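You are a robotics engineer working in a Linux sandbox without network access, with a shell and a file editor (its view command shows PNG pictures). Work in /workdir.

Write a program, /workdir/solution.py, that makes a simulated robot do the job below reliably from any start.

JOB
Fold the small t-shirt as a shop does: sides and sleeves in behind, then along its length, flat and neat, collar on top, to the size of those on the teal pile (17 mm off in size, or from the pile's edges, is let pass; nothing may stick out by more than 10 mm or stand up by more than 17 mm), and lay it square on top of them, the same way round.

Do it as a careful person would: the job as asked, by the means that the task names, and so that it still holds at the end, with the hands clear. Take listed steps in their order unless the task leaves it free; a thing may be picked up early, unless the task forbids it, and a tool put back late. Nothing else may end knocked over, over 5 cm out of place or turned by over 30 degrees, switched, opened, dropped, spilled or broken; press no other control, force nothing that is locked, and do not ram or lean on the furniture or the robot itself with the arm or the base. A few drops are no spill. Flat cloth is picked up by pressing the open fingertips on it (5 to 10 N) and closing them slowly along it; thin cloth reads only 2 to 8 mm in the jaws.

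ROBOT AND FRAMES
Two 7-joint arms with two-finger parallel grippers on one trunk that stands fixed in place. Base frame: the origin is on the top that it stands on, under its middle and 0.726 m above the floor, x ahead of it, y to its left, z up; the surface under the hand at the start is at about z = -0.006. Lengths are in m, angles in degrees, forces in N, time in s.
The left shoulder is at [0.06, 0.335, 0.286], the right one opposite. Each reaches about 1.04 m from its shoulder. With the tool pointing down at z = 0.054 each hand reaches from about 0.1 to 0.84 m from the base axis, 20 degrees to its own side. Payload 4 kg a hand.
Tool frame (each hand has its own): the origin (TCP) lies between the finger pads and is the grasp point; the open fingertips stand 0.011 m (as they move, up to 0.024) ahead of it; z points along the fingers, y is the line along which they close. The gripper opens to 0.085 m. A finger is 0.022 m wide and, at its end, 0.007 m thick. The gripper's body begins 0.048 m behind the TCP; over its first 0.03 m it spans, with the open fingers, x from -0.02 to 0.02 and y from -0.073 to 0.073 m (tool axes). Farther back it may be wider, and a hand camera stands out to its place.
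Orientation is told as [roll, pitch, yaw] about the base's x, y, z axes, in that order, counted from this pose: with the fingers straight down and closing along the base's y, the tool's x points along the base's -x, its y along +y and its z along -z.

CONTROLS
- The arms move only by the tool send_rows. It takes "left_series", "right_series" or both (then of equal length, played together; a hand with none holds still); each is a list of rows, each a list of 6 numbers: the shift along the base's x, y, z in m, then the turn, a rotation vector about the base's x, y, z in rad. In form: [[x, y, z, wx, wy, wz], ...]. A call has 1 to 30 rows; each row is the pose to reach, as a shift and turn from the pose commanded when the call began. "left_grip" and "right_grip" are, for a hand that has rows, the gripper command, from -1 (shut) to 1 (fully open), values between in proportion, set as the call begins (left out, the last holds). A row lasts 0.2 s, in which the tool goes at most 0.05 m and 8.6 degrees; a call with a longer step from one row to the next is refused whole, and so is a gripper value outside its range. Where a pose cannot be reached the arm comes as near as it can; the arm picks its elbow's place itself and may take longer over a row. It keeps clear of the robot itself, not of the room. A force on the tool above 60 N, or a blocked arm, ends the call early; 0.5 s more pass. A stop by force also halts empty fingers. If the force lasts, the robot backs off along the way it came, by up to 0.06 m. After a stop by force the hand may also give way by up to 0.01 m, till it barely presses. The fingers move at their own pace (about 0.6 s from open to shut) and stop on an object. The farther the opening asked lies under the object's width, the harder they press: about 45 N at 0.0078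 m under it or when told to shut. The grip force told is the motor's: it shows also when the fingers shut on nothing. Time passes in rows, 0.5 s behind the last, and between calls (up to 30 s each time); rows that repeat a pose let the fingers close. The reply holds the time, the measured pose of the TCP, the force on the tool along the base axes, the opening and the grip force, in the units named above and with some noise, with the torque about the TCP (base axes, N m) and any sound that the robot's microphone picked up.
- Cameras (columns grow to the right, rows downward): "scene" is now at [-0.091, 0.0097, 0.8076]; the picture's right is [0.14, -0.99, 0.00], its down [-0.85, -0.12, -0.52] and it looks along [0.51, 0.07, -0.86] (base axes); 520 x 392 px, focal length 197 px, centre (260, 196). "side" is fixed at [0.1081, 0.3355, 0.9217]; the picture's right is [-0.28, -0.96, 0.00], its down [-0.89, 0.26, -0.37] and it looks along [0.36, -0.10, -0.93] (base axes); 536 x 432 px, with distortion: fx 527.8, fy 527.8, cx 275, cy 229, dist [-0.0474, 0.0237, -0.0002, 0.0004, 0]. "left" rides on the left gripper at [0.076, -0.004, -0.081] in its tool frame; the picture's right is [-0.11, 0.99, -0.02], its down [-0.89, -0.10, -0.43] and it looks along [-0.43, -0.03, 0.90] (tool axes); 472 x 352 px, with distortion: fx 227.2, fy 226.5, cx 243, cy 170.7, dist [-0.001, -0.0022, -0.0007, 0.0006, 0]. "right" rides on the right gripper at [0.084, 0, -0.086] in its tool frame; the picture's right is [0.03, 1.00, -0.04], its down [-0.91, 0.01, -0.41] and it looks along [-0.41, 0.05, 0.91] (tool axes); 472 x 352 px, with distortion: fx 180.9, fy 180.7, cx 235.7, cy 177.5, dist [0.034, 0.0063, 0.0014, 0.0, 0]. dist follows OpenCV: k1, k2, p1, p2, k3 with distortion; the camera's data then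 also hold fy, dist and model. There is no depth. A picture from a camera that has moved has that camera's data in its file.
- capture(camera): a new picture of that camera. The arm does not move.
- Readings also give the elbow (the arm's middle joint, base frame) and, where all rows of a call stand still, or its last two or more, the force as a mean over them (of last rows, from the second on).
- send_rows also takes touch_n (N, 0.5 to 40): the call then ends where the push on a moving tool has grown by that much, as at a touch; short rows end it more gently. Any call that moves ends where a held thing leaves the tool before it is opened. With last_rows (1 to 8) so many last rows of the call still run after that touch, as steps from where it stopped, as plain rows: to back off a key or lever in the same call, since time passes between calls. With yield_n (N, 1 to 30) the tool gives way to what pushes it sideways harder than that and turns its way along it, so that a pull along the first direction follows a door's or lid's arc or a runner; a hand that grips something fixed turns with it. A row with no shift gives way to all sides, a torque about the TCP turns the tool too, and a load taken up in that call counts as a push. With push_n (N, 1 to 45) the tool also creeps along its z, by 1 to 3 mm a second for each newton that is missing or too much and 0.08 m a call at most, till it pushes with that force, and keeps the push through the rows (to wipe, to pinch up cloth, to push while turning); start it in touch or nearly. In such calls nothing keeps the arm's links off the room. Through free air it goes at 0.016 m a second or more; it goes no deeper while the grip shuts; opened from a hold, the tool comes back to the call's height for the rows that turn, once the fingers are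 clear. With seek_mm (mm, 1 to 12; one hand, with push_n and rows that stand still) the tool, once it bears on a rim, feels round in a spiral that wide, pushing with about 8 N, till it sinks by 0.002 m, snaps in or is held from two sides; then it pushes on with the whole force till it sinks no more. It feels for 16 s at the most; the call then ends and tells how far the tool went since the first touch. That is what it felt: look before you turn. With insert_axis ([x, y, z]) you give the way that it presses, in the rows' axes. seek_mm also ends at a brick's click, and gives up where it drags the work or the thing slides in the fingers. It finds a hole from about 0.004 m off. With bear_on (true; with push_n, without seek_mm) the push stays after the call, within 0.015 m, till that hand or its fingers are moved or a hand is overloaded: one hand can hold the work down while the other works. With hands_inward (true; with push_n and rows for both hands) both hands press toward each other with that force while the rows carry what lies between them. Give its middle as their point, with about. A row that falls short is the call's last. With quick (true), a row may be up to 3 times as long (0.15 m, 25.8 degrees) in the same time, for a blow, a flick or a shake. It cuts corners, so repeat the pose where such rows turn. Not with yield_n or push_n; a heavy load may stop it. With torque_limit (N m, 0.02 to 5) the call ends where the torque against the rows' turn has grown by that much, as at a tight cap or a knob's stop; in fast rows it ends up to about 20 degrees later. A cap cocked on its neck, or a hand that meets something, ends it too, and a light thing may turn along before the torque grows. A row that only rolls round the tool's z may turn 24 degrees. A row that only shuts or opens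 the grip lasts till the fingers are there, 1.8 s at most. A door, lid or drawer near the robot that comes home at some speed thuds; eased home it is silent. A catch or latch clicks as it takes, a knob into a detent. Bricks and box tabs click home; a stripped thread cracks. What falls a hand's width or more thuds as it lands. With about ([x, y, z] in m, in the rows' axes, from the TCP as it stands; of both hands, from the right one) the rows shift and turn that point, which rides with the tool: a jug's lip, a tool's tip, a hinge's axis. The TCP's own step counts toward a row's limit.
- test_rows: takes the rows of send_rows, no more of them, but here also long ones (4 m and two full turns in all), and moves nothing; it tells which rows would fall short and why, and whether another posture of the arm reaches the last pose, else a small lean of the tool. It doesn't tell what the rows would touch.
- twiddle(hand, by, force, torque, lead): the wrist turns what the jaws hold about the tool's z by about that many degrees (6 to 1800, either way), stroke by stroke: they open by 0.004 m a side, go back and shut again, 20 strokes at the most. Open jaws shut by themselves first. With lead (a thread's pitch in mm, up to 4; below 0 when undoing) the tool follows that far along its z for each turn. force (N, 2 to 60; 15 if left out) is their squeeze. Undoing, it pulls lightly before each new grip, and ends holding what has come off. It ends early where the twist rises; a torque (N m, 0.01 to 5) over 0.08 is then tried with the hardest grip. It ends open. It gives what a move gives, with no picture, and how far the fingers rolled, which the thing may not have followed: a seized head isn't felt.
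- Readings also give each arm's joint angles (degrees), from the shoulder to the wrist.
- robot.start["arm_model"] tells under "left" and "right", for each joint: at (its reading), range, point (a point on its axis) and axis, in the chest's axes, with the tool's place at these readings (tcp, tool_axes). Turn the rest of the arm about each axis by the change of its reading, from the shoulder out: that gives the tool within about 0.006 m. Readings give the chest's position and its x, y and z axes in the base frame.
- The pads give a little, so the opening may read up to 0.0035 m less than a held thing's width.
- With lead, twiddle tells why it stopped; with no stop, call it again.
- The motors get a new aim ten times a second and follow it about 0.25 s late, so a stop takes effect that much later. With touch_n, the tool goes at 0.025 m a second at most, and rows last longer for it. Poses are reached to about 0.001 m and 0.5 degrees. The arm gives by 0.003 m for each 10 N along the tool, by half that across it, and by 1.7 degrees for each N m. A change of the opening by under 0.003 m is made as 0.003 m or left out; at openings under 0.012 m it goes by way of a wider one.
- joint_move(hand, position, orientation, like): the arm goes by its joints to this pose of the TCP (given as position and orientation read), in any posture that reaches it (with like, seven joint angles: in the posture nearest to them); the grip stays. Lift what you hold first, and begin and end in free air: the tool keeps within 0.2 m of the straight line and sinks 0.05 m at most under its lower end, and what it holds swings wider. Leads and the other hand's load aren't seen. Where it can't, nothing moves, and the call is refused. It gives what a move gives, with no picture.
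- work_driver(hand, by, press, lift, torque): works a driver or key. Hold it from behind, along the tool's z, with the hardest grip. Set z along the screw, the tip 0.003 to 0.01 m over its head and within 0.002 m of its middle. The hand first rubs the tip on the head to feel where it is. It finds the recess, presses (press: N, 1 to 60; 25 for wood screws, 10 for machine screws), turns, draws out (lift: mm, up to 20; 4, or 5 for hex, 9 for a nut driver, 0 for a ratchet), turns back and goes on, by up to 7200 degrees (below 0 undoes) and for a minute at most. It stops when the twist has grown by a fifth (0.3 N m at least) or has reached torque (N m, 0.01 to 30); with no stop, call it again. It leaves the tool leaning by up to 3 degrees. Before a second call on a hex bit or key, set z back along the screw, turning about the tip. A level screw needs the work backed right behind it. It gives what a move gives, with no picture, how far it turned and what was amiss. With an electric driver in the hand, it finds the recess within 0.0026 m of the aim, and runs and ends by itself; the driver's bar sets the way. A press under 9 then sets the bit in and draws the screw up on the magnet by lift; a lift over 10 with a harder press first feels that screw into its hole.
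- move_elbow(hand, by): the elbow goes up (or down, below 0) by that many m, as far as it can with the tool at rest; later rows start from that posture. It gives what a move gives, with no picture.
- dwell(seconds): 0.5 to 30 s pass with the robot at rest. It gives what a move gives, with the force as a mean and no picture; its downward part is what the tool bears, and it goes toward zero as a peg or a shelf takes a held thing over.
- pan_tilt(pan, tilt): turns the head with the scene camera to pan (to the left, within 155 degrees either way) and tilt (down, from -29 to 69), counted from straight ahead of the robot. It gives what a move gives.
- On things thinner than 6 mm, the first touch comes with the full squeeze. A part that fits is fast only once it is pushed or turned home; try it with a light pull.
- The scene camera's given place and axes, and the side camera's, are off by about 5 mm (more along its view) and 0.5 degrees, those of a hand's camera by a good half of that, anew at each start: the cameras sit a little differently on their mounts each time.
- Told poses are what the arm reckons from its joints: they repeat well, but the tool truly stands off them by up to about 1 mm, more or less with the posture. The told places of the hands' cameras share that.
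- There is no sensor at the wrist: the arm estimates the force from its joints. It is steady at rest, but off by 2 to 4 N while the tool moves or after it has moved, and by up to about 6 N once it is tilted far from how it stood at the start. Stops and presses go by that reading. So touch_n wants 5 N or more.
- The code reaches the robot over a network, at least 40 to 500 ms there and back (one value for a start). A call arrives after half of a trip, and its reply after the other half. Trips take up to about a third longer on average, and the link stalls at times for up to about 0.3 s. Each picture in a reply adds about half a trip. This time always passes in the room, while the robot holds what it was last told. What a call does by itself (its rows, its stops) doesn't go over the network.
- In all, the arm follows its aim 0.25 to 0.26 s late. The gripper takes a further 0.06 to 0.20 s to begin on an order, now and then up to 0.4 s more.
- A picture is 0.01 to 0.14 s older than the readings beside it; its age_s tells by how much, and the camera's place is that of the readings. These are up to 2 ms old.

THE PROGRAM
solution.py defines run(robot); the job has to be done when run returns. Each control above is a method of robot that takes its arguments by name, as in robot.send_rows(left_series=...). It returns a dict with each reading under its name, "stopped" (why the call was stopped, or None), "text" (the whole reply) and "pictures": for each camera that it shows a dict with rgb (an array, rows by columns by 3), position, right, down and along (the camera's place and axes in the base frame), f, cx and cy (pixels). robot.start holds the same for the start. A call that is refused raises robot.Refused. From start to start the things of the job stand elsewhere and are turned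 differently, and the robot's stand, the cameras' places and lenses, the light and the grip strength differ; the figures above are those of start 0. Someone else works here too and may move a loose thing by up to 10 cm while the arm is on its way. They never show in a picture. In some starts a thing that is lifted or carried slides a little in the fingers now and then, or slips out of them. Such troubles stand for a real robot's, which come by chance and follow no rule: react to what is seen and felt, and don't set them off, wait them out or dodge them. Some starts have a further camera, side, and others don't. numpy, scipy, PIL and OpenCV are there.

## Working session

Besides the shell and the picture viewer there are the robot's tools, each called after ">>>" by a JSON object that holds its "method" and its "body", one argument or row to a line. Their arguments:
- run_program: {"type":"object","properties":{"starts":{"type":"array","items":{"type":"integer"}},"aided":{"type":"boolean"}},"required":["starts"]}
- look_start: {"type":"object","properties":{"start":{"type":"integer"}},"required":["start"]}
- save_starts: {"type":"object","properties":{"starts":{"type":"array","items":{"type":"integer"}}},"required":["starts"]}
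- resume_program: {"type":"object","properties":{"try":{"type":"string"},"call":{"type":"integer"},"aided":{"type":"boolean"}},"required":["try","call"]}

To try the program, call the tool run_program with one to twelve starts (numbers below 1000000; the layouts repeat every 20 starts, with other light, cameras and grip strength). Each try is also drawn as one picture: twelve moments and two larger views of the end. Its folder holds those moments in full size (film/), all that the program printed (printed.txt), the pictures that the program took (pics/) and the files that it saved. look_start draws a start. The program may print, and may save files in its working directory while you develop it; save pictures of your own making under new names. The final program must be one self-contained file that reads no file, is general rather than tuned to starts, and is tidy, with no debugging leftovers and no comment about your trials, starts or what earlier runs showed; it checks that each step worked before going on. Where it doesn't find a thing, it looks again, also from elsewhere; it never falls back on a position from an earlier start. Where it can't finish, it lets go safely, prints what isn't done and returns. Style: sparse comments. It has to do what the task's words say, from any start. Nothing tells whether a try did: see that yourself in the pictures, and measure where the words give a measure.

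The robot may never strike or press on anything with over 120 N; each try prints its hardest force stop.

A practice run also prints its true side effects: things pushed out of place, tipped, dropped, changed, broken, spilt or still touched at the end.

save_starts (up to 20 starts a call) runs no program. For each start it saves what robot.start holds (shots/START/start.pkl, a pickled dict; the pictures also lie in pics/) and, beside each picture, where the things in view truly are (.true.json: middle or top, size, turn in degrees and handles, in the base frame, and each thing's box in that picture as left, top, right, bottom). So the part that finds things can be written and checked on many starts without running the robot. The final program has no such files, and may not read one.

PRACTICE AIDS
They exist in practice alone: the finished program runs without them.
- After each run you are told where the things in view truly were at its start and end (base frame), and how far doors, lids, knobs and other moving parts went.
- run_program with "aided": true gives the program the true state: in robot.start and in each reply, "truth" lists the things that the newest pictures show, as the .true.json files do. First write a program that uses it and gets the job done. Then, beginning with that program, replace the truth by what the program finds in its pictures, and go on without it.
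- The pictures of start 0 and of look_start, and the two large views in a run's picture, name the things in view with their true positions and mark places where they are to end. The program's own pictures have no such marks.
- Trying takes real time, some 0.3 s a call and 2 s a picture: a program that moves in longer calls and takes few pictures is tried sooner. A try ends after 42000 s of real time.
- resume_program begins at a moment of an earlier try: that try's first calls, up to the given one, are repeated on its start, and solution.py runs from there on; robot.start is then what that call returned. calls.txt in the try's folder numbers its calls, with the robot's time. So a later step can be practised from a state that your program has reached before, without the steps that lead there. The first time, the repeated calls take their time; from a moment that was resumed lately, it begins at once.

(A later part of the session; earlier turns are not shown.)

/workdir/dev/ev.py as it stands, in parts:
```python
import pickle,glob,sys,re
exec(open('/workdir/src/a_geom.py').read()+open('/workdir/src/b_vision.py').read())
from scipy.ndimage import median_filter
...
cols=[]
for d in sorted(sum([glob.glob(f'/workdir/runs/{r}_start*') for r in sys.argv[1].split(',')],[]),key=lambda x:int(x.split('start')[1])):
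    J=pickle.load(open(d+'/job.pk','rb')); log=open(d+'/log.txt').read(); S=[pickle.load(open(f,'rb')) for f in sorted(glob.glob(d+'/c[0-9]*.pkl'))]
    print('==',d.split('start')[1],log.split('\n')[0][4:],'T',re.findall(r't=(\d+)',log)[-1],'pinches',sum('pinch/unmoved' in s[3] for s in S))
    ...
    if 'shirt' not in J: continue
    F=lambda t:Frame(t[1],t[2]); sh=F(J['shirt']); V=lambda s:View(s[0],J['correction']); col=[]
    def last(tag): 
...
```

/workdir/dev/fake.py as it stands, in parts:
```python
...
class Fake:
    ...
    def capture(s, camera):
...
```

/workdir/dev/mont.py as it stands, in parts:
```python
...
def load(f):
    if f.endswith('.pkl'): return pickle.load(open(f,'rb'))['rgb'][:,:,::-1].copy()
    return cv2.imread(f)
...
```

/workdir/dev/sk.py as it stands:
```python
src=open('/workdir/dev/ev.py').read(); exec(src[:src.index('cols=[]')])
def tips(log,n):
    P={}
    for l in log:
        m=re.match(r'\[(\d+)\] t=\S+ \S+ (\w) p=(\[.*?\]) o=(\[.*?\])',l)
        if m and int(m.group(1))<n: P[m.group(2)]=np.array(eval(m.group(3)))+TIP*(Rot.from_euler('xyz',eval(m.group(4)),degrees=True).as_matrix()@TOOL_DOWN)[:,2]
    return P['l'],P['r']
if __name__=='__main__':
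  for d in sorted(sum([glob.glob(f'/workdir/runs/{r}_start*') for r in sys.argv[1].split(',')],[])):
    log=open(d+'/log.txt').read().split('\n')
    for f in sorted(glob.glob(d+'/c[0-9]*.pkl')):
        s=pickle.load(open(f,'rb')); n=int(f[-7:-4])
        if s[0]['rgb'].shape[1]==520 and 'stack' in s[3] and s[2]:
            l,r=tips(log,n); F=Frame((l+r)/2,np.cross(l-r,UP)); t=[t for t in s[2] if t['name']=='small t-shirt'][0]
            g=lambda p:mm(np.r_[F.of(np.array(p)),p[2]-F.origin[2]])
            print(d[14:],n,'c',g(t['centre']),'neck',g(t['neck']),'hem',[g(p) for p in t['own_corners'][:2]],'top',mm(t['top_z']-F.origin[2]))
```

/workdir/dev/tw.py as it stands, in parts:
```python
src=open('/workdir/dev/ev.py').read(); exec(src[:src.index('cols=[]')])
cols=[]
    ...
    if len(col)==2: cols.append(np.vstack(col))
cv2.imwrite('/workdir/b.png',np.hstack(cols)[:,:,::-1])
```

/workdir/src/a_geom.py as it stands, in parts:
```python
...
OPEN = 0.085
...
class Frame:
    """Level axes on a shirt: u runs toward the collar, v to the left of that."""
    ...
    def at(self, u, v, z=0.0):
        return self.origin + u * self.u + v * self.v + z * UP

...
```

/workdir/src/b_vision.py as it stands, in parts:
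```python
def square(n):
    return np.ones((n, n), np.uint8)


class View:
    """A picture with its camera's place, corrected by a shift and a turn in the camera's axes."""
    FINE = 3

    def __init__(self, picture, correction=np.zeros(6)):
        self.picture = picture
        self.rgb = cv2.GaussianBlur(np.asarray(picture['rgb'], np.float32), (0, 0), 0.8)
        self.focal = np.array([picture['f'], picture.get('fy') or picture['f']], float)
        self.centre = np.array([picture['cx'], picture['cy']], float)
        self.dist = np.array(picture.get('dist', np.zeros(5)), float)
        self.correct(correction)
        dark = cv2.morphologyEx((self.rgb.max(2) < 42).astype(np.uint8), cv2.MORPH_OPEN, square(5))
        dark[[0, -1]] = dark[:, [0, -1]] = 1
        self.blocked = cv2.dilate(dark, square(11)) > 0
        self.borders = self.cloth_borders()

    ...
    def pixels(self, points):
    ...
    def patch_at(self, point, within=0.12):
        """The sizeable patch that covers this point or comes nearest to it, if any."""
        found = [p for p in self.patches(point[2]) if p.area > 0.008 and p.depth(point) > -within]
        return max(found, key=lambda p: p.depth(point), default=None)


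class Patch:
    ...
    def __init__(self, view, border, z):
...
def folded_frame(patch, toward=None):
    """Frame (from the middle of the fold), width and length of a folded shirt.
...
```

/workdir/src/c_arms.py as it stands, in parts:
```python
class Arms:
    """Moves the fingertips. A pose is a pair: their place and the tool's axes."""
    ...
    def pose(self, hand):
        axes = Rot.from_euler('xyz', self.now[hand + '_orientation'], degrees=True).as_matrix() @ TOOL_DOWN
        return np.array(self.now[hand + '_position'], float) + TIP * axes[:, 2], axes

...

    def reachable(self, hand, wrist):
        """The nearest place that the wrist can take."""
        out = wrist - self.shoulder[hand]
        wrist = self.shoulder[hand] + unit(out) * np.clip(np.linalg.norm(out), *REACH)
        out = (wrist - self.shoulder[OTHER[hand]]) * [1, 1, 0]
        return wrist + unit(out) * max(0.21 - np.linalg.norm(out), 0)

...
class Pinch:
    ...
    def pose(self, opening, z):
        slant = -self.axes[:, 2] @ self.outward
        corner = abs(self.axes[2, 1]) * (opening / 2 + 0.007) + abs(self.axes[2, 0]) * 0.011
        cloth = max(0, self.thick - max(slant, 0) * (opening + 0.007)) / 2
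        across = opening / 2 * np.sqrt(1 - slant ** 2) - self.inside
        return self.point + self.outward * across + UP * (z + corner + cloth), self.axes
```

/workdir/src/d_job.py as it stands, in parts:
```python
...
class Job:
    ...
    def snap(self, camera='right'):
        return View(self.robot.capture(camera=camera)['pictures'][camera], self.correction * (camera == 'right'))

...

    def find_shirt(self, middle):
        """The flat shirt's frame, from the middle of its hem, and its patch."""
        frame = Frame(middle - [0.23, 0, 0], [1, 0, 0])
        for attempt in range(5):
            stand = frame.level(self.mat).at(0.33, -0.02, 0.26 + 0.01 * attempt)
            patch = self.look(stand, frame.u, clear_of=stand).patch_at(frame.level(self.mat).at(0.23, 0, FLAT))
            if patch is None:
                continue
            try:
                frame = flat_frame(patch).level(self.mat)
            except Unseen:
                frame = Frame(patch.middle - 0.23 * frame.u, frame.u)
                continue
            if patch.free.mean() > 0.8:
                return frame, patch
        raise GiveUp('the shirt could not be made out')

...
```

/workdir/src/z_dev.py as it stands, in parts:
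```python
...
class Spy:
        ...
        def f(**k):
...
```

>>> {"method": "run_program", "body": {
  "starts": [35,23,17,1,5,6,19],
  "aided": true
}}

```text
start 35: the program ran to its end; ended at 216 s after 92 calls; force stops 0; side effects: none; picture: runs/016_start35/film.png
truly, at the start (base frame, m): small t-shirt middle [0.428, 0.056, 0.005], its own corners (two of the hem, then the upper outer ends) [[0.225, -0.145, 0.004], [0.173, 0.184, 0.005], [0.501, 0.324, 0.005], [0.581, -0.175, 0.006]], the middle of its top edge [0.628, 0.088, 0.004], 100% lying open; easter banner middle [0.408, 0.415, 0.072], turned -111.0 degrees; dark red mat middle [0.436, 0.06, 0.001], turned -86.0 degrees; banner block middle [0.418, 0.44, 0.011], turned -111.0 degrees; plaster lamb middle [0.263, 0.427, 0.039], turned -157.0 degrees; folded t-shirt middle [0.507, -0.399, 0.028]; folded t-shirt middle [0.515, -0.396, 0.008]; checked napkin middle [0.571, 0.538, 0.01], its own corners [[0.47, 0.651, -0.001], [0.483, 0.436, -0.001], [0.667, 0.413, -0.001], [0.65, 0.647, -0.001]], 48% lying open
truly, at the end (base frame, m): small t-shirt middle [0.497, -0.412, 0.045], its own corners (two of the hem, then the upper outer ends) [[0.5, -0.304, 0.044], [0.56, -0.328, 0.043], [0.484, -0.338, 0.045], [0.565, -0.417, 0.05]], the middle of its top edge [0.545, -0.31, 0.041], 27% lying open; folded t-shirt middle [0.506, -0.401, 0.025]; folded t-shirt middle [0.515, -0.397, 0.008]; easter banner middle [0.408, 0.415, 0.072], turned -111.0 degrees; dark red mat middle [0.436, 0.06, 0.001], turned -86.0 degrees; banner block middle [0.418, 0.44, 0.011], turned -111.0 degrees; plaster lamb middle [0.263, 0.427, 0.039], turned -157.0 degrees; checked napkin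 middle [0.571, 0.538, 0.01], its own corners [[0.47, 0.651, -0.001], [0.483, 0.436, -0.001], [0.667, 0.413, -0.001], [0.65, 0.647, -0.001]], 48% lying open

start 23: the program ran to its end; ended at 216 s after 94 calls; force stops 0; side effects: none; picture: runs/016_start23/film.png
truly, at the start (base frame, m): small t-shirt middle [0.478, -0.012, -0.002], its own corners (two of the hem, then the upper outer ends) [[0.267, -0.204, -0.003], [0.228, 0.126, -0.002], [0.562, 0.253, -0.001], [0.621, -0.249, -0.001]], the middle of its top edge [0.678, 0.012, -0.007], 100% lying open; easter banner middle [0.479, 0.365, 0.065], turned -94.0 degrees; banner block middle [0.481, 0.392, 0.004], turned -94.0 degrees; folded t-shirt middle [0.478, -0.464, 0.021]; dark red mat middle [0.394, 0.004, -0.006], turned -87.0 degrees; folded t-shirt middle [0.486, -0.466, 0.001]; plaster lamb middle [0.316, 0.375, 0.032], turned -180.0 degrees; checked napkin middle [0.626, 0.483, 0.003], its own corners [[0.526, 0.597, -0.008], [0.537, 0.382, -0.008], [0.722, 0.357, -0.008], [0.706, 0.592, -0.008]], 48% lying open
truly, at the end (base frame, m): small t-shirt middle [0.464, -0.471, 0.039], its own corners (two of the hem, then the upper outer ends) [[0.523, -0.399, 0.045], [0.565, -0.437, 0.037], [0.468, -0.413, 0.037], [0.511, -0.504, 0.041]], the middle of its top edge [0.561, -0.415, 0.036], 27% lying open; folded t-shirt middle [0.477, -0.465, 0.019]; folded t-shirt middle [0.486, -0.466, 0.001]; easter banner middle [0.479, 0.365, 0.065], turned -94.0 degrees; plaster lamb middle [0.316, 0.375, 0.032], turned -180.0 degrees; banner block middle [0.481, 0.392, 0.004], turned -94.0 degrees; dark red mat middle [0.394, 0.004, -0.006], turned -87.0 degrees; checked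 napkin middle [0.626, 0.483, 0.003], its own corners [[0.526, 0.597, -0.008], [0.537, 0.382, -0.008], [0.722, 0.357, -0.008], [0.706, 0.592, -0.008]], 48% lying open; square basket middle [0.377, 0.577, 0.007], turned -91.0 degrees

start 17: the program ran to its end; ended at 204 s after 95 calls; force stops 0; side effects: none; picture: runs/016_start17/film.png
truly, at the start (base frame, m): small t-shirt middle [0.411, -0.018, 0.004], its own corners (two of the hem, then the upper outer ends) [[0.166, -0.165, 0.003], [0.194, 0.167, 0.004], [0.547, 0.223, 0.005], [0.504, -0.28, 0.005]], the middle of its top edge [0.613, -0.035, 0.003], 100% lying open; folded t-shirt middle [0.386, -0.479, 0.027]; easter banner middle [0.447, 0.35, 0.071], turned -97.0 degrees; folded t-shirt middle [0.384, -0.487, 0.007]; dark red mat middle [0.378, -0.007, 0.0], turned -97.0 degrees; banner block middle [0.45, 0.378, 0.01], turned -97.0 degrees; plaster lamb middle [0.33, 0.391, 0.038], turned -176.0 degrees
truly, at the end (base frame, m): small t-shirt middle [0.387, -0.474, 0.046], its own corners (two of the hem, then the upper outer ends) [[0.476, -0.552, 0.041], [0.408, -0.582, 0.043], [0.447, -0.459, 0.042], [0.366, -0.543, 0.05]], the middle of its top edge [0.44, -0.569, 0.041], 26% lying open; folded t-shirt middle [0.385, -0.478, 0.025]; folded t-shirt middle [0.384, -0.487, 0.007]; easter banner middle [0.447, 0.35, 0.071], turned -97.0 degrees; banner block middle [0.45, 0.378, 0.01], turned -97.0 degrees; plaster lamb middle [0.33, 0.391, 0.038], turned -176.0 degrees; dark red mat middle [0.378, -0.007, 0.0], turned -97.0 degrees; checked napkin middle [0.645, 0.441, 0.009], its own corners [[0.565, 0.57, -0.002], [0.542, 0.356, -0.002], [0.72, 0.302,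 -0.002], [0.742, 0.536, -0.002]], 48% lying open; square basket middle [0.403, 0.566, 0.013], turned -95.0 degrees

start 1: the program ran to its end; ended at 35 s after 16 calls; force stops 0; side effects: none; picture: runs/016_start1/film.png
truly, at the start (base frame, m): small t-shirt middle [0.395, 0.033, 0.002], its own corners (two of the hem, then the upper outer ends) [[0.163, -0.134, 0.001], [0.163, 0.199, 0.002], [0.51, 0.285, 0.002], [0.509, -0.22, 0.002]], the middle of its top edge [0.598, 0.033, 0.001], 100% lying open; easter banner middle [0.454, 0.382, 0.068], turned -84.0 degrees; banner block middle [0.452, 0.41, 0.007], turned -84.0 degrees; plaster lamb middle [0.278, 0.435, 0.035], turned 151.0 degrees; dark red mat middle [0.37, 0.028, -0.003], turned -95.0 degrees; checked napkin middle [0.607, 0.498, 0.007], its own corners [[0.521, 0.622, -0.004], [0.509, 0.407, -0.004], [0.69, 0.363, -0.004], [0.699, 0.598, -0.004]], 48% lying open; square basket middle [0.381, 0.613, 0.01], turned -94.0 degrees
truly, at the end (base frame, m): small t-shirt middle [0.395, 0.033, 0.002], its own corners (two of the hem, then the upper outer ends) [[0.163, -0.134, 0.001], [0.163, 0.199, 0.002], [0.51, 0.285, 0.002], [0.509, -0.22, 0.002]], the middle of its top edge [0.598, 0.033, 0.001], 100% lying open; easter banner middle [0.454, 0.382, 0.068], turned -84.0 degrees; banner block middle [0.452, 0.41, 0.007], turned -84.0 degrees; plaster lamb middle [0.278, 0.435, 0.035], turned 151.0 degrees; dark red mat middle [0.37, 0.028, -0.003], turned -95.0 degrees; checked napkin middle [0.607, 0.498, 0.007], its own corners [[0.521, 0.622, -0.004], [0.509, 0.407, -0.004], [0.69, 0.363, -0.004], [0.699, 0.598, -0.004]], 48% lying open; square basket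 middle [0.381, 0.613, 0.01], turned -94.0 degrees
FAILED ['fold the sides in'] Unseen('an edge is hidden')

start 5: the program ran to its end; ended at 195 s after 94 calls; force stops 0; side effects: none; picture: runs/016_start5/film.png
truly, at the start (base frame, m): small t-shirt middle [0.424, 0.062, 0.004], its own corners (two of the hem, then the upper outer ends) [[0.203, -0.119, 0.003], [0.183, 0.214, 0.004], [0.523, 0.321, 0.004], [0.554, -0.183, 0.004]], the middle of its top edge [0.626, 0.074, 0.003], 100% lying open; easter banner middle [0.461, 0.403, 0.07], turned -87.0 degrees; banner block middle [0.46, 0.431, 0.009], turned -87.0 degrees; plaster lamb middle [0.292, 0.433, 0.037], turned 169.0 degrees; dark red mat middle [0.42, 0.036, -0.001], turned -94.0 degrees; checked napkin middle [0.615, 0.5, 0.009], its own corners [[0.526, 0.623, -0.002], [0.517, 0.407, -0.002], [0.699, 0.366, -0.002], [0.704, 0.601, -0.002]], 48% lying open; square basket middle [0.381, 0.603, 0.012], turned -93.0 degrees
truly, at the end (base frame, m): small t-shirt middle [0.383, -0.446, 0.043], its own corners (two of the hem, then the upper outer ends) [[0.293, -0.34, 0.042], [0.41, -0.345, 0.043], [0.331, -0.423, 0.045], [0.461, -0.429, 0.048]], the middle of its top edge [0.403, -0.326, 0.04], 29% lying open; folded t-shirt middle [0.39, -0.434, 0.024]; folded t-shirt middle [0.397, -0.427, 0.006]; easter banner middle [0.461, 0.403, 0.07], turned -87.0 degrees; dark red mat middle [0.42, 0.036, -0.001], turned -94.0 degrees; banner block middle [0.46, 0.431, 0.009], turned -87.0 degrees; plaster lamb middle [0.292, 0.433, 0.037], turned 169.0 degrees; checked napkin middle [0.615, 0.5, 0.009], its own corners [[0.526, 0.623, -0.002], [0.517, 0.407, -0.002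], [0.699, 0.366, -0.002], [0.704, 0.601, -0.002]], 48% lying open
INSPECT it is about 27 mm off the edge

start 6: the program ran to its end; ended at 204 s after 95 calls; force stops 0; side effects: none; picture: runs/016_start6/film.png
truly, at the start (base frame, m): small t-shirt middle [0.434, -0.099, -0.001], its own corners (two of the hem, then the upper outer ends) [[0.208, -0.273, -0.002], [0.196, 0.059, -0.001], [0.539, 0.157, -0.001], [0.557, -0.347, -0.001]], the middle of its top edge [0.636, -0.092, -0.002], 100% lying open; easter banner middle [0.476, 0.307, 0.066], turned -91.0 degrees; dark red mat middle [0.412, -0.078, -0.005], turned -93.0 degrees; banner block middle [0.477, 0.335, 0.005], turned -91.0 degrees; folded t-shirt middle [0.315, -0.518, 0.022]; plaster lamb middle [0.309, 0.318, 0.033], turned -167.0 degrees; folded t-shirt middle [0.321, -0.524, 0.002]; checked napkin middle [0.629, 0.393, 0.004], its own corners [[0.542, 0.517, -0.007], [0.531, 0.301, -0.007], [0.712, 0.258, -0.007], [0.72, 0.493, -0.007]], 48% lying open
truly, at the end (base frame, m): small t-shirt middle [0.307, -0.512, 0.039], its own corners (two of the hem, then the upper outer ends) [[0.411, -0.472, 0.041], [0.412, -0.566, 0.038], [0.344, -0.452, 0.038], [0.319, -0.576, 0.044]], the middle of its top edge [0.422, -0.511, 0.035], 27% lying open; folded t-shirt middle [0.314, -0.517, 0.019]; easter banner middle [0.476, 0.307, 0.066], turned -91.0 degrees; folded t-shirt middle [0.321, -0.524, 0.001]; banner block middle [0.477, 0.335, 0.005], turned -91.0 degrees; plaster lamb middle [0.309, 0.318, 0.033], turned -167.0 degrees; checked napkin middle [0.629, 0.393, 0.004], its own corners [[0.542, 0.517, -0.007], [0.531, 0.301, -0.007], [0.712, 0.258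, -0.007], [0.72, 0.493, -0.007]], 48% lying open; dark red mat middle [0.412, -0.078, -0.005], turned -93.0 degrees; square basket middle [0.387, 0.508, 0.008], turned -80.0 degrees

start 19: the program ran to its end; ended at 132 s after 68 calls; force stops 0; side effects: none; picture: runs/016_start19/film.png
truly, at the start (base frame, m): small t-shirt middle [0.457, -0.002, 0.006], its own corners (two of the hem, then the upper outer ends) [[0.231, -0.178, 0.005], [0.219, 0.155, 0.006], [0.561, 0.254, 0.006], [0.581, -0.25, 0.006]], the middle of its top edge [0.659, 0.006, 0.005], 100% lying open; easter banner middle [0.446, 0.396, 0.072], turned -82.0 degrees; banner block middle [0.442, 0.423, 0.011], turned -82.0 degrees; dark red mat middle [0.446, 0.03, 0.001], turned -94.0 degrees; plaster lamb middle [0.334, 0.422, 0.039], turned 141.0 degrees; checked napkin middle [0.658, 0.492, 0.011], its own corners [[0.573, 0.617, 0.0], [0.558, 0.402, 0.0], [0.738, 0.355, 0.0], [0.751, 0.59, 0.0]], 48% lying open; folded t-shirt middle [0.306, -0.418, 0.029]; square basket middle [0.428, 0.602, 0.014], turned -95.0 degrees; folded t-shirt middle [0.314, -0.422, 0.009]
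truly, at the end (base frame, m): small t-shirt middle [0.463, 0.031, 0.015], its own corners (two of the hem, then the upper outer ends) [[0.359, 0.09, 0.005], [0.35, 0.053, 0.005], [0.464, 0.086, 0.016], [0.446, -0.007, 0.018]], the middle of its top edge [0.37, 0.062, 0.005], 25% lying open; easter banner middle [0.446, 0.396, 0.072], turned -82.0 degrees; banner block middle [0.442, 0.423, 0.011], turned -82.0 degrees; plaster lamb middle [0.334, 0.422, 0.039], turned 141.0 degrees; dark red mat middle [0.446, 0.03, 0.001], turned -94.0 degrees; square basket middle [0.428, 0.602, 0.014], turned -95.0 degrees; checked napkin middle [0.658, 0.492, 0.011], its own corners [[0.573, 0.617, 0.0], [0.558, 0.402, 0.0], [0.738, 0.355, 0.0], [0.751, 0.59, 0.0]], 48% lying open
FAILED ['turn it about'] GiveUp("no folded shirt of the pile's size lies on the mat")
```

```bash
cd /workdir; python3 dev/ev.py 016; python3 dev/sk.py 016; tail -12 runs/016_start1/log.txt
```

```text
== 1 {} T 35 pinches 0
    <run_path>.Unseen: an edge is hidden
== 5 {} T 194 pinches 5
   pile [178, 217, 29] bundle [171, 216] tops [32, 41] over f/c/l/r [8, 11, 23, -1] duck [93, 6] H50/98 [25, 31]
   true c [97, 6] corners [[7, 86], [1, -77], [192, 111], [206, -86]] neck [218, -4] hem [[196, 104], [200, -13]] top/mean [30, 12] pile c [[110, 0]]
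== 6 {} T 203 pinches 5
   pile [180, 219, 27] bundle [177, 233] tops [28, 38] over f/c/l/r [3, 13, 7, 2] duck [88, 8] H50/98 [28, 33]
   true c [100, 5] corners [[1, 83], [6, -78], [208, 91], [212, -77]] neck [215, 12] hem [[202, 51], [208, -43]] top/mean [34, 15] pile c [[108, 1]]
== 17 {} T 203 pinches 5
   pile [180, 218, 30] bundle [180, 217] tops [27, 34] over f/c/l/r [3, 11, 8, 0] duck [87, 5] H50/98 [28, 35]
   true c [104, 2] corners [[14, 86], [3, -82], [202, 98], [206, -81]] neck [212, -2] hem [[216, 38], [207, -36]] top/mean [30, 14] pile c [[106, -1]]
== 19 {} T 131 pinches 4
    <run_path>.GiveUp: no folded shirt of the pile's size lies on the mat
== 23 {} T 215 pinches 5
   pile [179, 218, 29] bundle [188, 214] tops [26, 37] over f/c/l/r [9, 0, 2, 6] duck [83, 8] H50/98 [28, 36]
   true c [93, 3] corners [[5, 92], [-2, -84], [198, 93], [193, -88]] neck [205, 3] hem [[181, 36], [198, -18]] top/mean [34, 14] pile c [[108, 2]]
== 35 {} T 215 pinches 5
   pile [180, 219, 28] bundle [178, 218] tops [36, 34] over f/c/l/r [12, 4, 9, 5] duck [84, 3] H50/98 [27, 33]
   true c [94, 4] corners [[-5, 77], [1, -71], [196, 91], [202, -90]] neck [207, 11] hem [[191, 53], [198, -11]] top/mean [32, 14] pile c [[108, 1]]
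016_start17 76 c [-1, 0, -79] neck [11, -8, -190] hem [[-14, 39, -204], [-8, -30, -191]] top 22
016_start17 78 c [0, 0, -79] neck [12, -8, -190] hem [[-13, 39, -204], [-7, -31, -191]] top 22
016_start17 81 c [9, 0, -80] neck [28, -5, -186] hem [[6, 32, -208], [5, -38, -192]] top 22
016_start23 75 c [-1, 1, -70] neck [10, 2, -181] hem [[-11, 32, -186], [-5, -23, -182]] top 27
016_start23 77 c [-2, 1, -70] neck [9, 3, -181] hem [[-12, 31, -186], [-6, -23, -182]] top 27
016_start23 80 c [1, 1, -70] neck [16, 5, -179] hem [[-7, 32, -188], [-2, -22, -184]] top 25
016_start35 73 c [0, 0, -78] neck [13, 3, -189] hem [[-6, 34, -192], [-5, -14, -188]] top 23
016_start35 75 c [0, 0, -78] neck [13, 3, -189] hem [[-7, 35, -192], [-5, -14, -188]] top 23
016_start35 78 c [0, -1, -78] neck [20, -1, -188] hem [[-6, 35, -192], [-6, -15, -190]] top 23
016_start5 75 c [-1, 2, -76] neck [16, -3, -192] hem [[-9, 47, -197], [0, -19, -182]] top 25
016_start5 77 c [0, 2, -76] neck [20, -2, -192] hem [[-6, 48, -197], [3, -19, -182]] top 25
016_start5 80 c [-3, 3, -77] neck [18, -6, -194] hem [[-15, 75, -194], [-5, -15, -185]] top 22
016_start6 76 c [-2, 2, -76] neck [16, 5, -190] hem [[-13, 38, -190], [-14, -41, -193]] top 23
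016_start6 78 c [-1, 1, -76] neck [19, 5, -190] hem [[-10, 38, -190], [-11, -41, -194]] top 23
016_start6 81 c [3, -1, -76] neck [25, 3, -188] hem [[-1, 32, -192], [-5, -45, -195]] top 22
    step()
    ~~~~^^
  File "solution.py", line 758, in fold_sides
    sides = [side for side in (-1, 1) if self.overhang(side)]
                                         ~~~~~~~~~~~~~^^^^^^
  File "solution.py", line 751, in overhang
    spots = {'hem': (0.02, np.polyval(straight(u[low], v[low]), 0.02) + 0.002), 'sleeve': (u[tip] + 0.003, v[tip] - 0.007)}
                                      ~~~~~~~~^^^^^^^^^^^^^^^^
  File "solution.py", line 237, in straight
    raise Unseen('an edge is hidden')
<run_path>.Unseen: an edge is hidden
```

View /workdir/a.png

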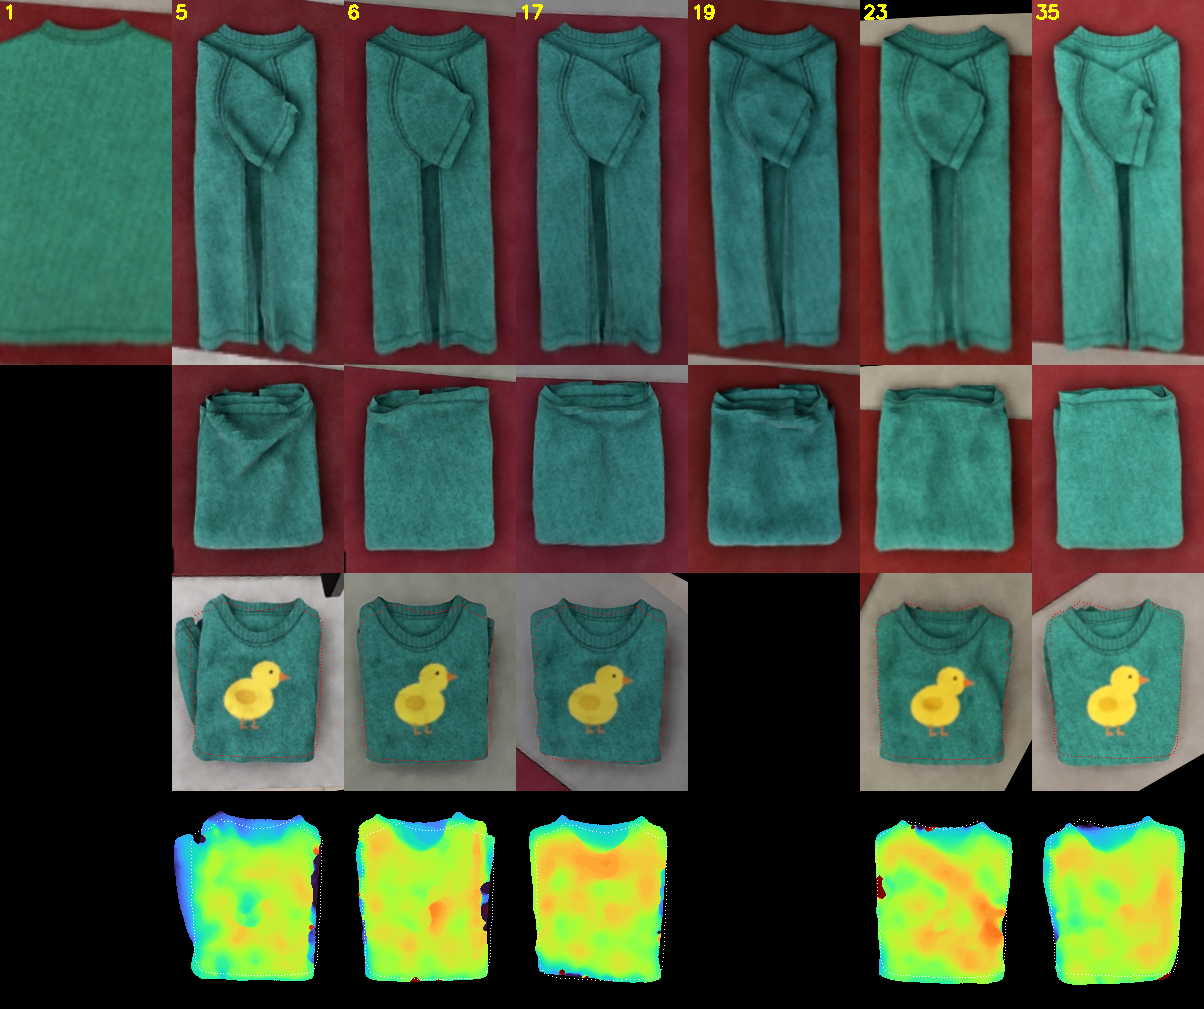

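```bash
cd /workdir && python3 - <<'E'
import sys; sys.argv=['','015']
src=open('/workdir/dev/ev.py').read(); exec(src[:src.index('cols=[]')])
ims=[]
for n,tag,idx in ((1,'survey',[0]),(1,'find_shirt',[-1]),(19,'turn_about/find_bundle',[0,3])):
    d=f'/workdir/runs/016_start{n}'; J=pickle.load(open(d+'/job.pk','rb')); sh=Frame(*J['shirt'][1:]); S=[pickle.load(open(f,'rb')) for f in sorted(glob.glob(d+'/c[0-9]*.pkl'))]
    S=[s for s in S if tag in s[3]]
    for i in idx:
        s=S[i]; v=View(s[0],J['correction']); im=s[0]['rgb'].copy(); im[v.blocked&(np.indices(v.blocked.shape).sum(0)%4==0)]=(255,255,0)
        p=v.patch_at(sh.at(.25,0,.01)); b=p.border.round().astype(int).clip(0,[471,351]); im[b[:,1],b[:,0]]=255; ims.append(im)
        print(n,p.free.mean(), folded_frame(p,-sh.u)[1:] if n==19 else '',J['width'],J['length'])
cv2.imwrite('/workdir/b.png',np.vstack([np.hstack(ims[:2]),np.hstack(ims[2:])])[:,:,::-1])
E
```

```text
1 0.8683168316831683  0.17899992606784115 0.21786566739849164
1 0.8796116504854369  0.17899992606784115 0.21786566739849164Traceback (most recent call last):
  File "<stdin>", line 10, in <module>
  File "<string>", line 283, in folded_frame
  File "<string>", line 253, in squared_up
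  File "<string>", line 237, in straight
Unseen: an edge is hidden
```

View /workdir/b.png

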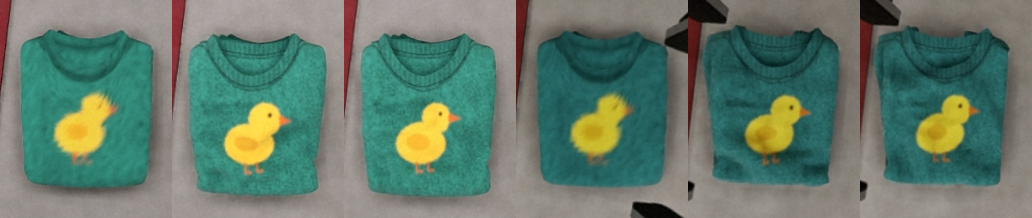

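```bash
cd /workdir && cat > dev/ov.py <<'E'
# ov.py run_start:tag:index ...
src=open('/workdir/dev/ev.py').read(); exec(src[:src.index('cols=[]')])
ims=[]
for a in sys.argv[1:]:
    r,tag,i=a.split(':'); d=f'/workdir/runs/{r}'; J=pickle.load(open(d+'/job.pk','rb')); S=[pickle.load(open(f,'rb')) for f in sorted(glob.glob(d+'/c[0-9]*.pkl'))]
    s=[s for s in S if tag in s[3]][int(i)]; v=View(s[0],J['correction']); im=s[0]['rgb'].copy(); im[v.blocked&(np.indices(v.blocked.shape)%4==0).all(0)]=(255,255,0)
    for b in v.borders: b=b.round().astype(int).clip(0,np.array(im.shape[1::-1])-1); im[b[:,1],b[:,0]]=255
    ims.append(cv2.resize(im,(472,352)))
if len(ims)%2: ims.append(0*ims[0])
cv2.imwrite('/workdir/b.png',np.vstack([np.hstack(ims[i:i+2]) for i in range(0,len(ims),2)])[:,:,::-1])
E
python3 dev/ov.py 016_start1:survey:0 016_start1:find_shirt:-1 016_start19:turn_about/find_bundle:0 016_start19:turn_about/find_bundle:3
```

```text
(no output)
```

View /workdir/b.png

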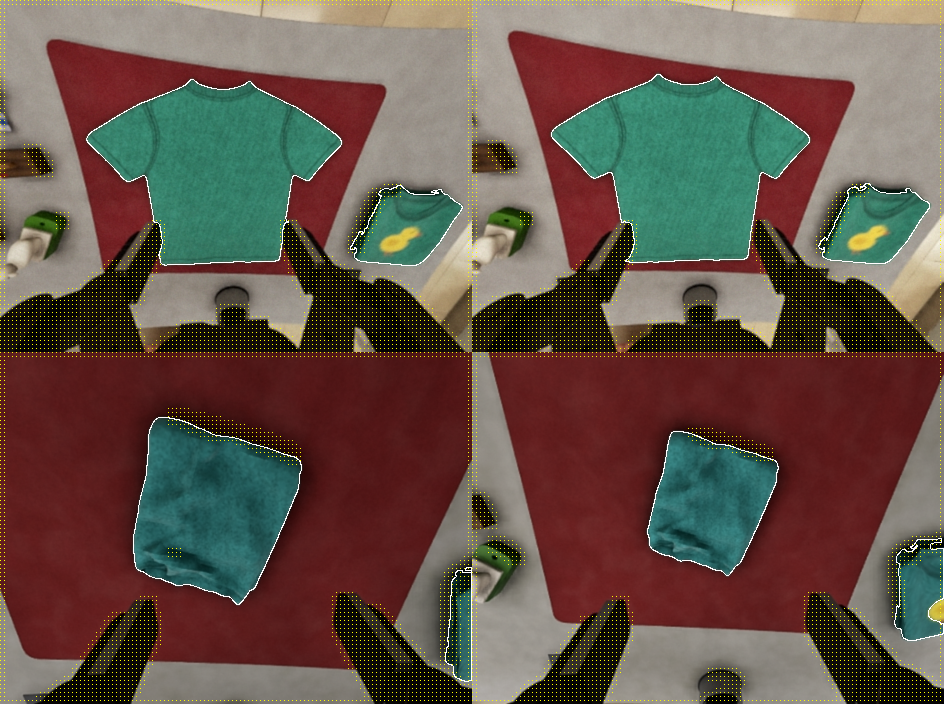

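```bash
cd /workdir && python3 - <<'E'
import pickle,glob,cv2,numpy as np
rows=[]
for n in (5,6):
    S=[pickle.load(open(f,'rb')) for f in sorted(glob.glob(f'/workdir/runs/016_start{n}/c[0-9]*.pkl'))]; S=[s for s in S if s[3]=='stack/carry_over']
    r=[]
    for i in (0,1,4):
        im=S[i][0]['rgb']
        if i==1: im=im[130:250,190:330]
        r.append(cv2.resize(im,(350,290),interpolation=cv2.INTER_CUBIC))
    rows.append(np.hstack(r))
cv2.imwrite('/workdir/b.png',np.vstack(rows)[:,:,::-1])
E
grep carry_over runs/016_start5/log.txt | grep -v SNAP | tail -10 | cut -c1-180
```

```text
[73] t=151.3 stack/carry_over/trace l p=[0.4369, 0.168, 0.3049] o=[-14.8, 16.4, 69.0] F=[-0.1, -2.3, -0.7] w=0.0056 g=27.5 q=[-51, 26, -84, 103, 14, 57, 74] 
[73] t=151.3 stack/carry_over/trace r p=[0.3998, 0.0411, 0.3058] o=[-15.2, -11.2, 76.3] F=[-1.6, 0.0, -0.7] w=0.0068 g=30.4 q=[40, 17, -18, 91, 19, 59, -169] 
[78] t=158.3 stack/carry_over/carry/trace l p=[0.3361, -0.2958, 0.3004] o=[5.6, 13.4, 176.7] F=[-0.8, 1.3, -0.5] w=0.0052 g=25.7 q=[64, 50, -25, 35, 30, 88, -73] 
[78] t=158.3 stack/carry_over/carry/trace r p=[0.4626, -0.3246, 0.2947] o=[-30.5, -10.6, -178.4] F=[0.9, 1.2, 0.5] w=0.0068 g=29.8 q=[-53, 40, -63, 82, 4, 85, -8] 
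[81] t=164.5 stack/carry_over/carry/trace l p=[0.3215, -0.4925, 0.0692] o=[30.9, 9.6, -178.3] F=[0.2, 0.0, 1.3] w=0.0052 g=25.0 q=[66, 73, -26, 35, 32, 43, -83] 
[81] t=164.5 stack/carry_over/carry/trace r p=[0.4469, -0.5366, 0.0691] o=[-30.7, -10.2, -178.1] F=[0.1, 2.9, 2.1] w=0.0068 g=29.9 q=[-64, 64, -50, 78, 22, 78, 15] 
[82] t=165.7 stack/carry_over/let_go/grip l p=[0.3216, -0.493, 0.0684] o=[30.8, 9.6, -178.5] F=[-0.4, -0.8, 1.3] w=0.032 g=0.0 q=[66, 73, -26, 35, 32, 43, -83] 
[82] t=165.7 stack/carry_over/let_go/grip r p=[0.447, -0.5369, 0.0692] o=[-30.6, -10.2, -178.1] F=[0.6, 2.0, 2.2] w=0.0316 g=0.1 q=[-64, 64, -50, 78, 22, 78, 15] 
[83] t=167.4 stack/carry_over/let_go/shift/trace l p=[0.3189, -0.5127, 0.1465] o=[36.5, 9.9, -178.5] F=[-1.7, -0.2, 0.4] w=0.0324 g=0.0 q=[66, 68, -27, 35, 30, 43, -82] 
[83] t=167.4 stack/carry_over/let_go/shift/trace r p=[0.4458, -0.5584, 0.1502] o=[-30.5, -10.2, -178.2] F=[0.2, 2.2, 1.4] w=0.0316 g=0.0 q=[-65, 59, -53, 71, 19, 89, 16] 
```

View /workdir/b.png

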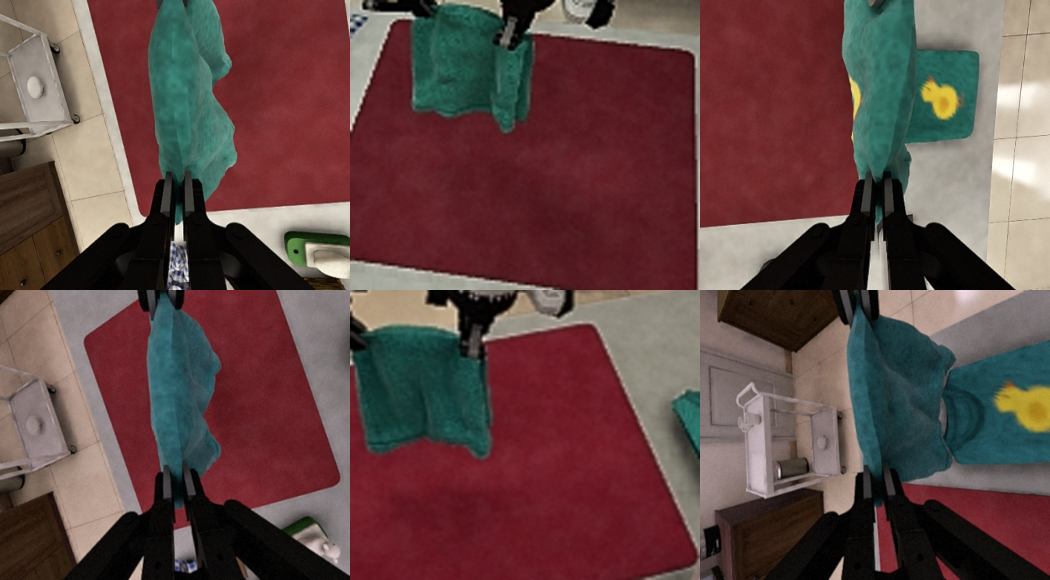

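```bash
cd /workdir && python3 - <<'E'
p='/workdir/src/b_vision.py'; s=open(p).read()
s=s.replace('''    """A picture with its camera's place, corrected by a shift and a turn in the camera's axes."""''','''    """A picture with its camera's place, corrected by a shift and a turn, and with convex bodies that hide parts of it."""''')
s=s.replace("def __init__(self, picture, correction=np.zeros(6)):","def __init__(self, picture, correction=np.zeros(6), bodies=()):")
a=s.index("        dark = cv2.morph"); b=s.index("        self.borders =")
s=s[:a]+'''        hidden = np.zeros(self.rgb.shape[:2], np.uint8)
        hidden[[0, -1]] = hidden[:, [0, -1]] = 1
        for corners in bodies:
            cv2.fillConvexPoly(hidden, cv2.convexHull(np.clip(self.pixels(corners), -9999, 9999).astype(np.int32)), 1)
        self.blocked = cv2.dilate(hidden, square(11)) > 0
'''+s[b:]
open(p,'w').write(s)
p='/workdir/src/c_arms.py'; s=open(p).read()
s=s.replace('''    def reachable(self''','''    def bodies(self, hand):
        """The corners of the gripper's palm and fingers, with a margin."""
        (tip, axes), half = self.pose(hand), self.now[hand + '_grip_width'] / 2
        end = 0.002 - 0.013 * (2 * half / OPEN) ** 2
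        finger = [(0.013, half - 0.002, end), (0.013, half + 0.011, end), (0.018, half + 0.032, -0.055), (0.018, half - 0.012, -0.055)]
        palm = [(0.024, y, z) for y in (-half - 0.032, half + 0.032) for z in (-0.045, -0.095)]
        return [tip + np.vstack([np.multiply(part, [x, y, 1]) for x in (-1, 1)]) @ axes.T for part, y in ((finger, 1), (finger, -1), (palm, 1))]

    def reachable(self''')
open(p,'w').write(s)
p='/workdir/src/d_job.py'; s=open(p).read()
s=s.replace('''        return View(self.robot.capture(camera=camera)['pictures'][camera], self.correction * (camera == 'right'))''','''        picture = self.robot.capture(camera=camera)['pictures'][camera]
        return View(picture, self.correction, self.arms.bodies('right')) if camera == 'right' else View(picture)''')
open(p,'w').write(s)
E
cat > dev/ov.py <<'E'
# ov.py run_start:tag:index ...
src=open('/workdir/dev/ev.py').read(); exec(src[:src.index('cols=[]')]); exec(open('/workdir/src/c_arms.py').read())
def bodies(d,n):
    A=Arms.__new__(Arms); A.now={}
    for l in open(d+'/log.txt'):
        m=re.match(r'\[(\d+)\] t=\S+ \S+ r p=(\[.*?\]) o=(\[.*?\]) .* w=(\S+)',l)
        if m and int(m.group(1))<n: A.now=dict(right_position=eval(m.group(2)),right_orientation=eval(m.group(3)),right_grip_width=float(m.group(4)))
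    return A.bodies('right')
if __name__=='__main__':
  ims=[]
  for a in sys.argv[1:]:
    r,tag,i=a.split(':'); d=f'/workdir/runs/{r}'; S=[pickle.load(open(f,'rb'))+(int(f[-7:-4]),) for f in sorted(glob.glob(d+'/c[0-9]*.pkl'))]
    s=[s for s in S if tag in s[3]][int(i)]; v=View(s[0],s[1],bodies(d,s[4])); im=s[0]['rgb'].copy(); im[cv2.morphologyEx(v.blocked.astype(np.uint8),cv2.MORPH_GRADIENT,square(2))>0]=(255,255,0)
    for b in v.borders: b=b.round().astype(int).clip(0,np.array(im.shape[1::-1])-1); im[b[:,1],b[:,0]]=255
    ims.append(cv2.resize(im,(354,264),interpolation=cv2.INTER_AREA))
  while len(ims)%3: ims.append(0*ims[0])
  cv2.imwrite('/workdir/b.png',np.vstack([np.hstack(ims[i:i+3]) for i in range(0,len(ims),3)])[:,:,::-1])
E
python3 dev/ov.py 016_start1:survey:0 016_start5:explore/look:0 016_start19:explore/look:1 016_start19:unmoved:0 016_start6:unmoved:3 016_start17:unmoved:4
```

```text
(no output)
```

View /workdir/b.png

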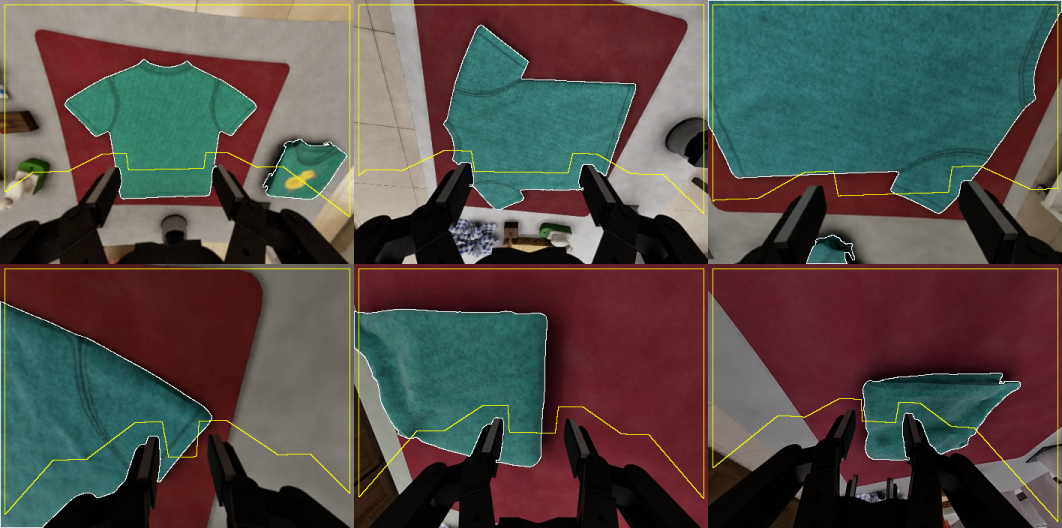

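```bash
cd /workdir && python3 - <<'E'
p='/workdir/src/c_arms.py'; s=open(p).read()
a=s.index("        end = 0.002 - 0.013"); b=s.index("        return [tip + np.vstack")
s=s[:a]+'''        end = -0.013 * (2 * half / OPEN) ** 2
        finger = [(0.011, half, end), (0.011, half + 0.008, end), (0.017, half + 0.03, end - 0.06), (0.017, half / 2, -0.075)]
        palm = [(0.02, 0.07, -0.08), (0.03, 0.07, -0.1), (0.02, -0.07, -0.08), (0.03, -0.07, -0.1)]
'''+s[b:]
s=s.replace("palm and fingers, with a margin.","palm and fingers.")
open(p,'w').write(s)
E
python3 dev/ov.py 016_start1:survey:0 016_start5:explore/look:0 016_start19:explore/look:1 016_start19:unmoved:0 016_start6:unmoved:3 016_start17:unmoved:4
```

```text
(no output)
```

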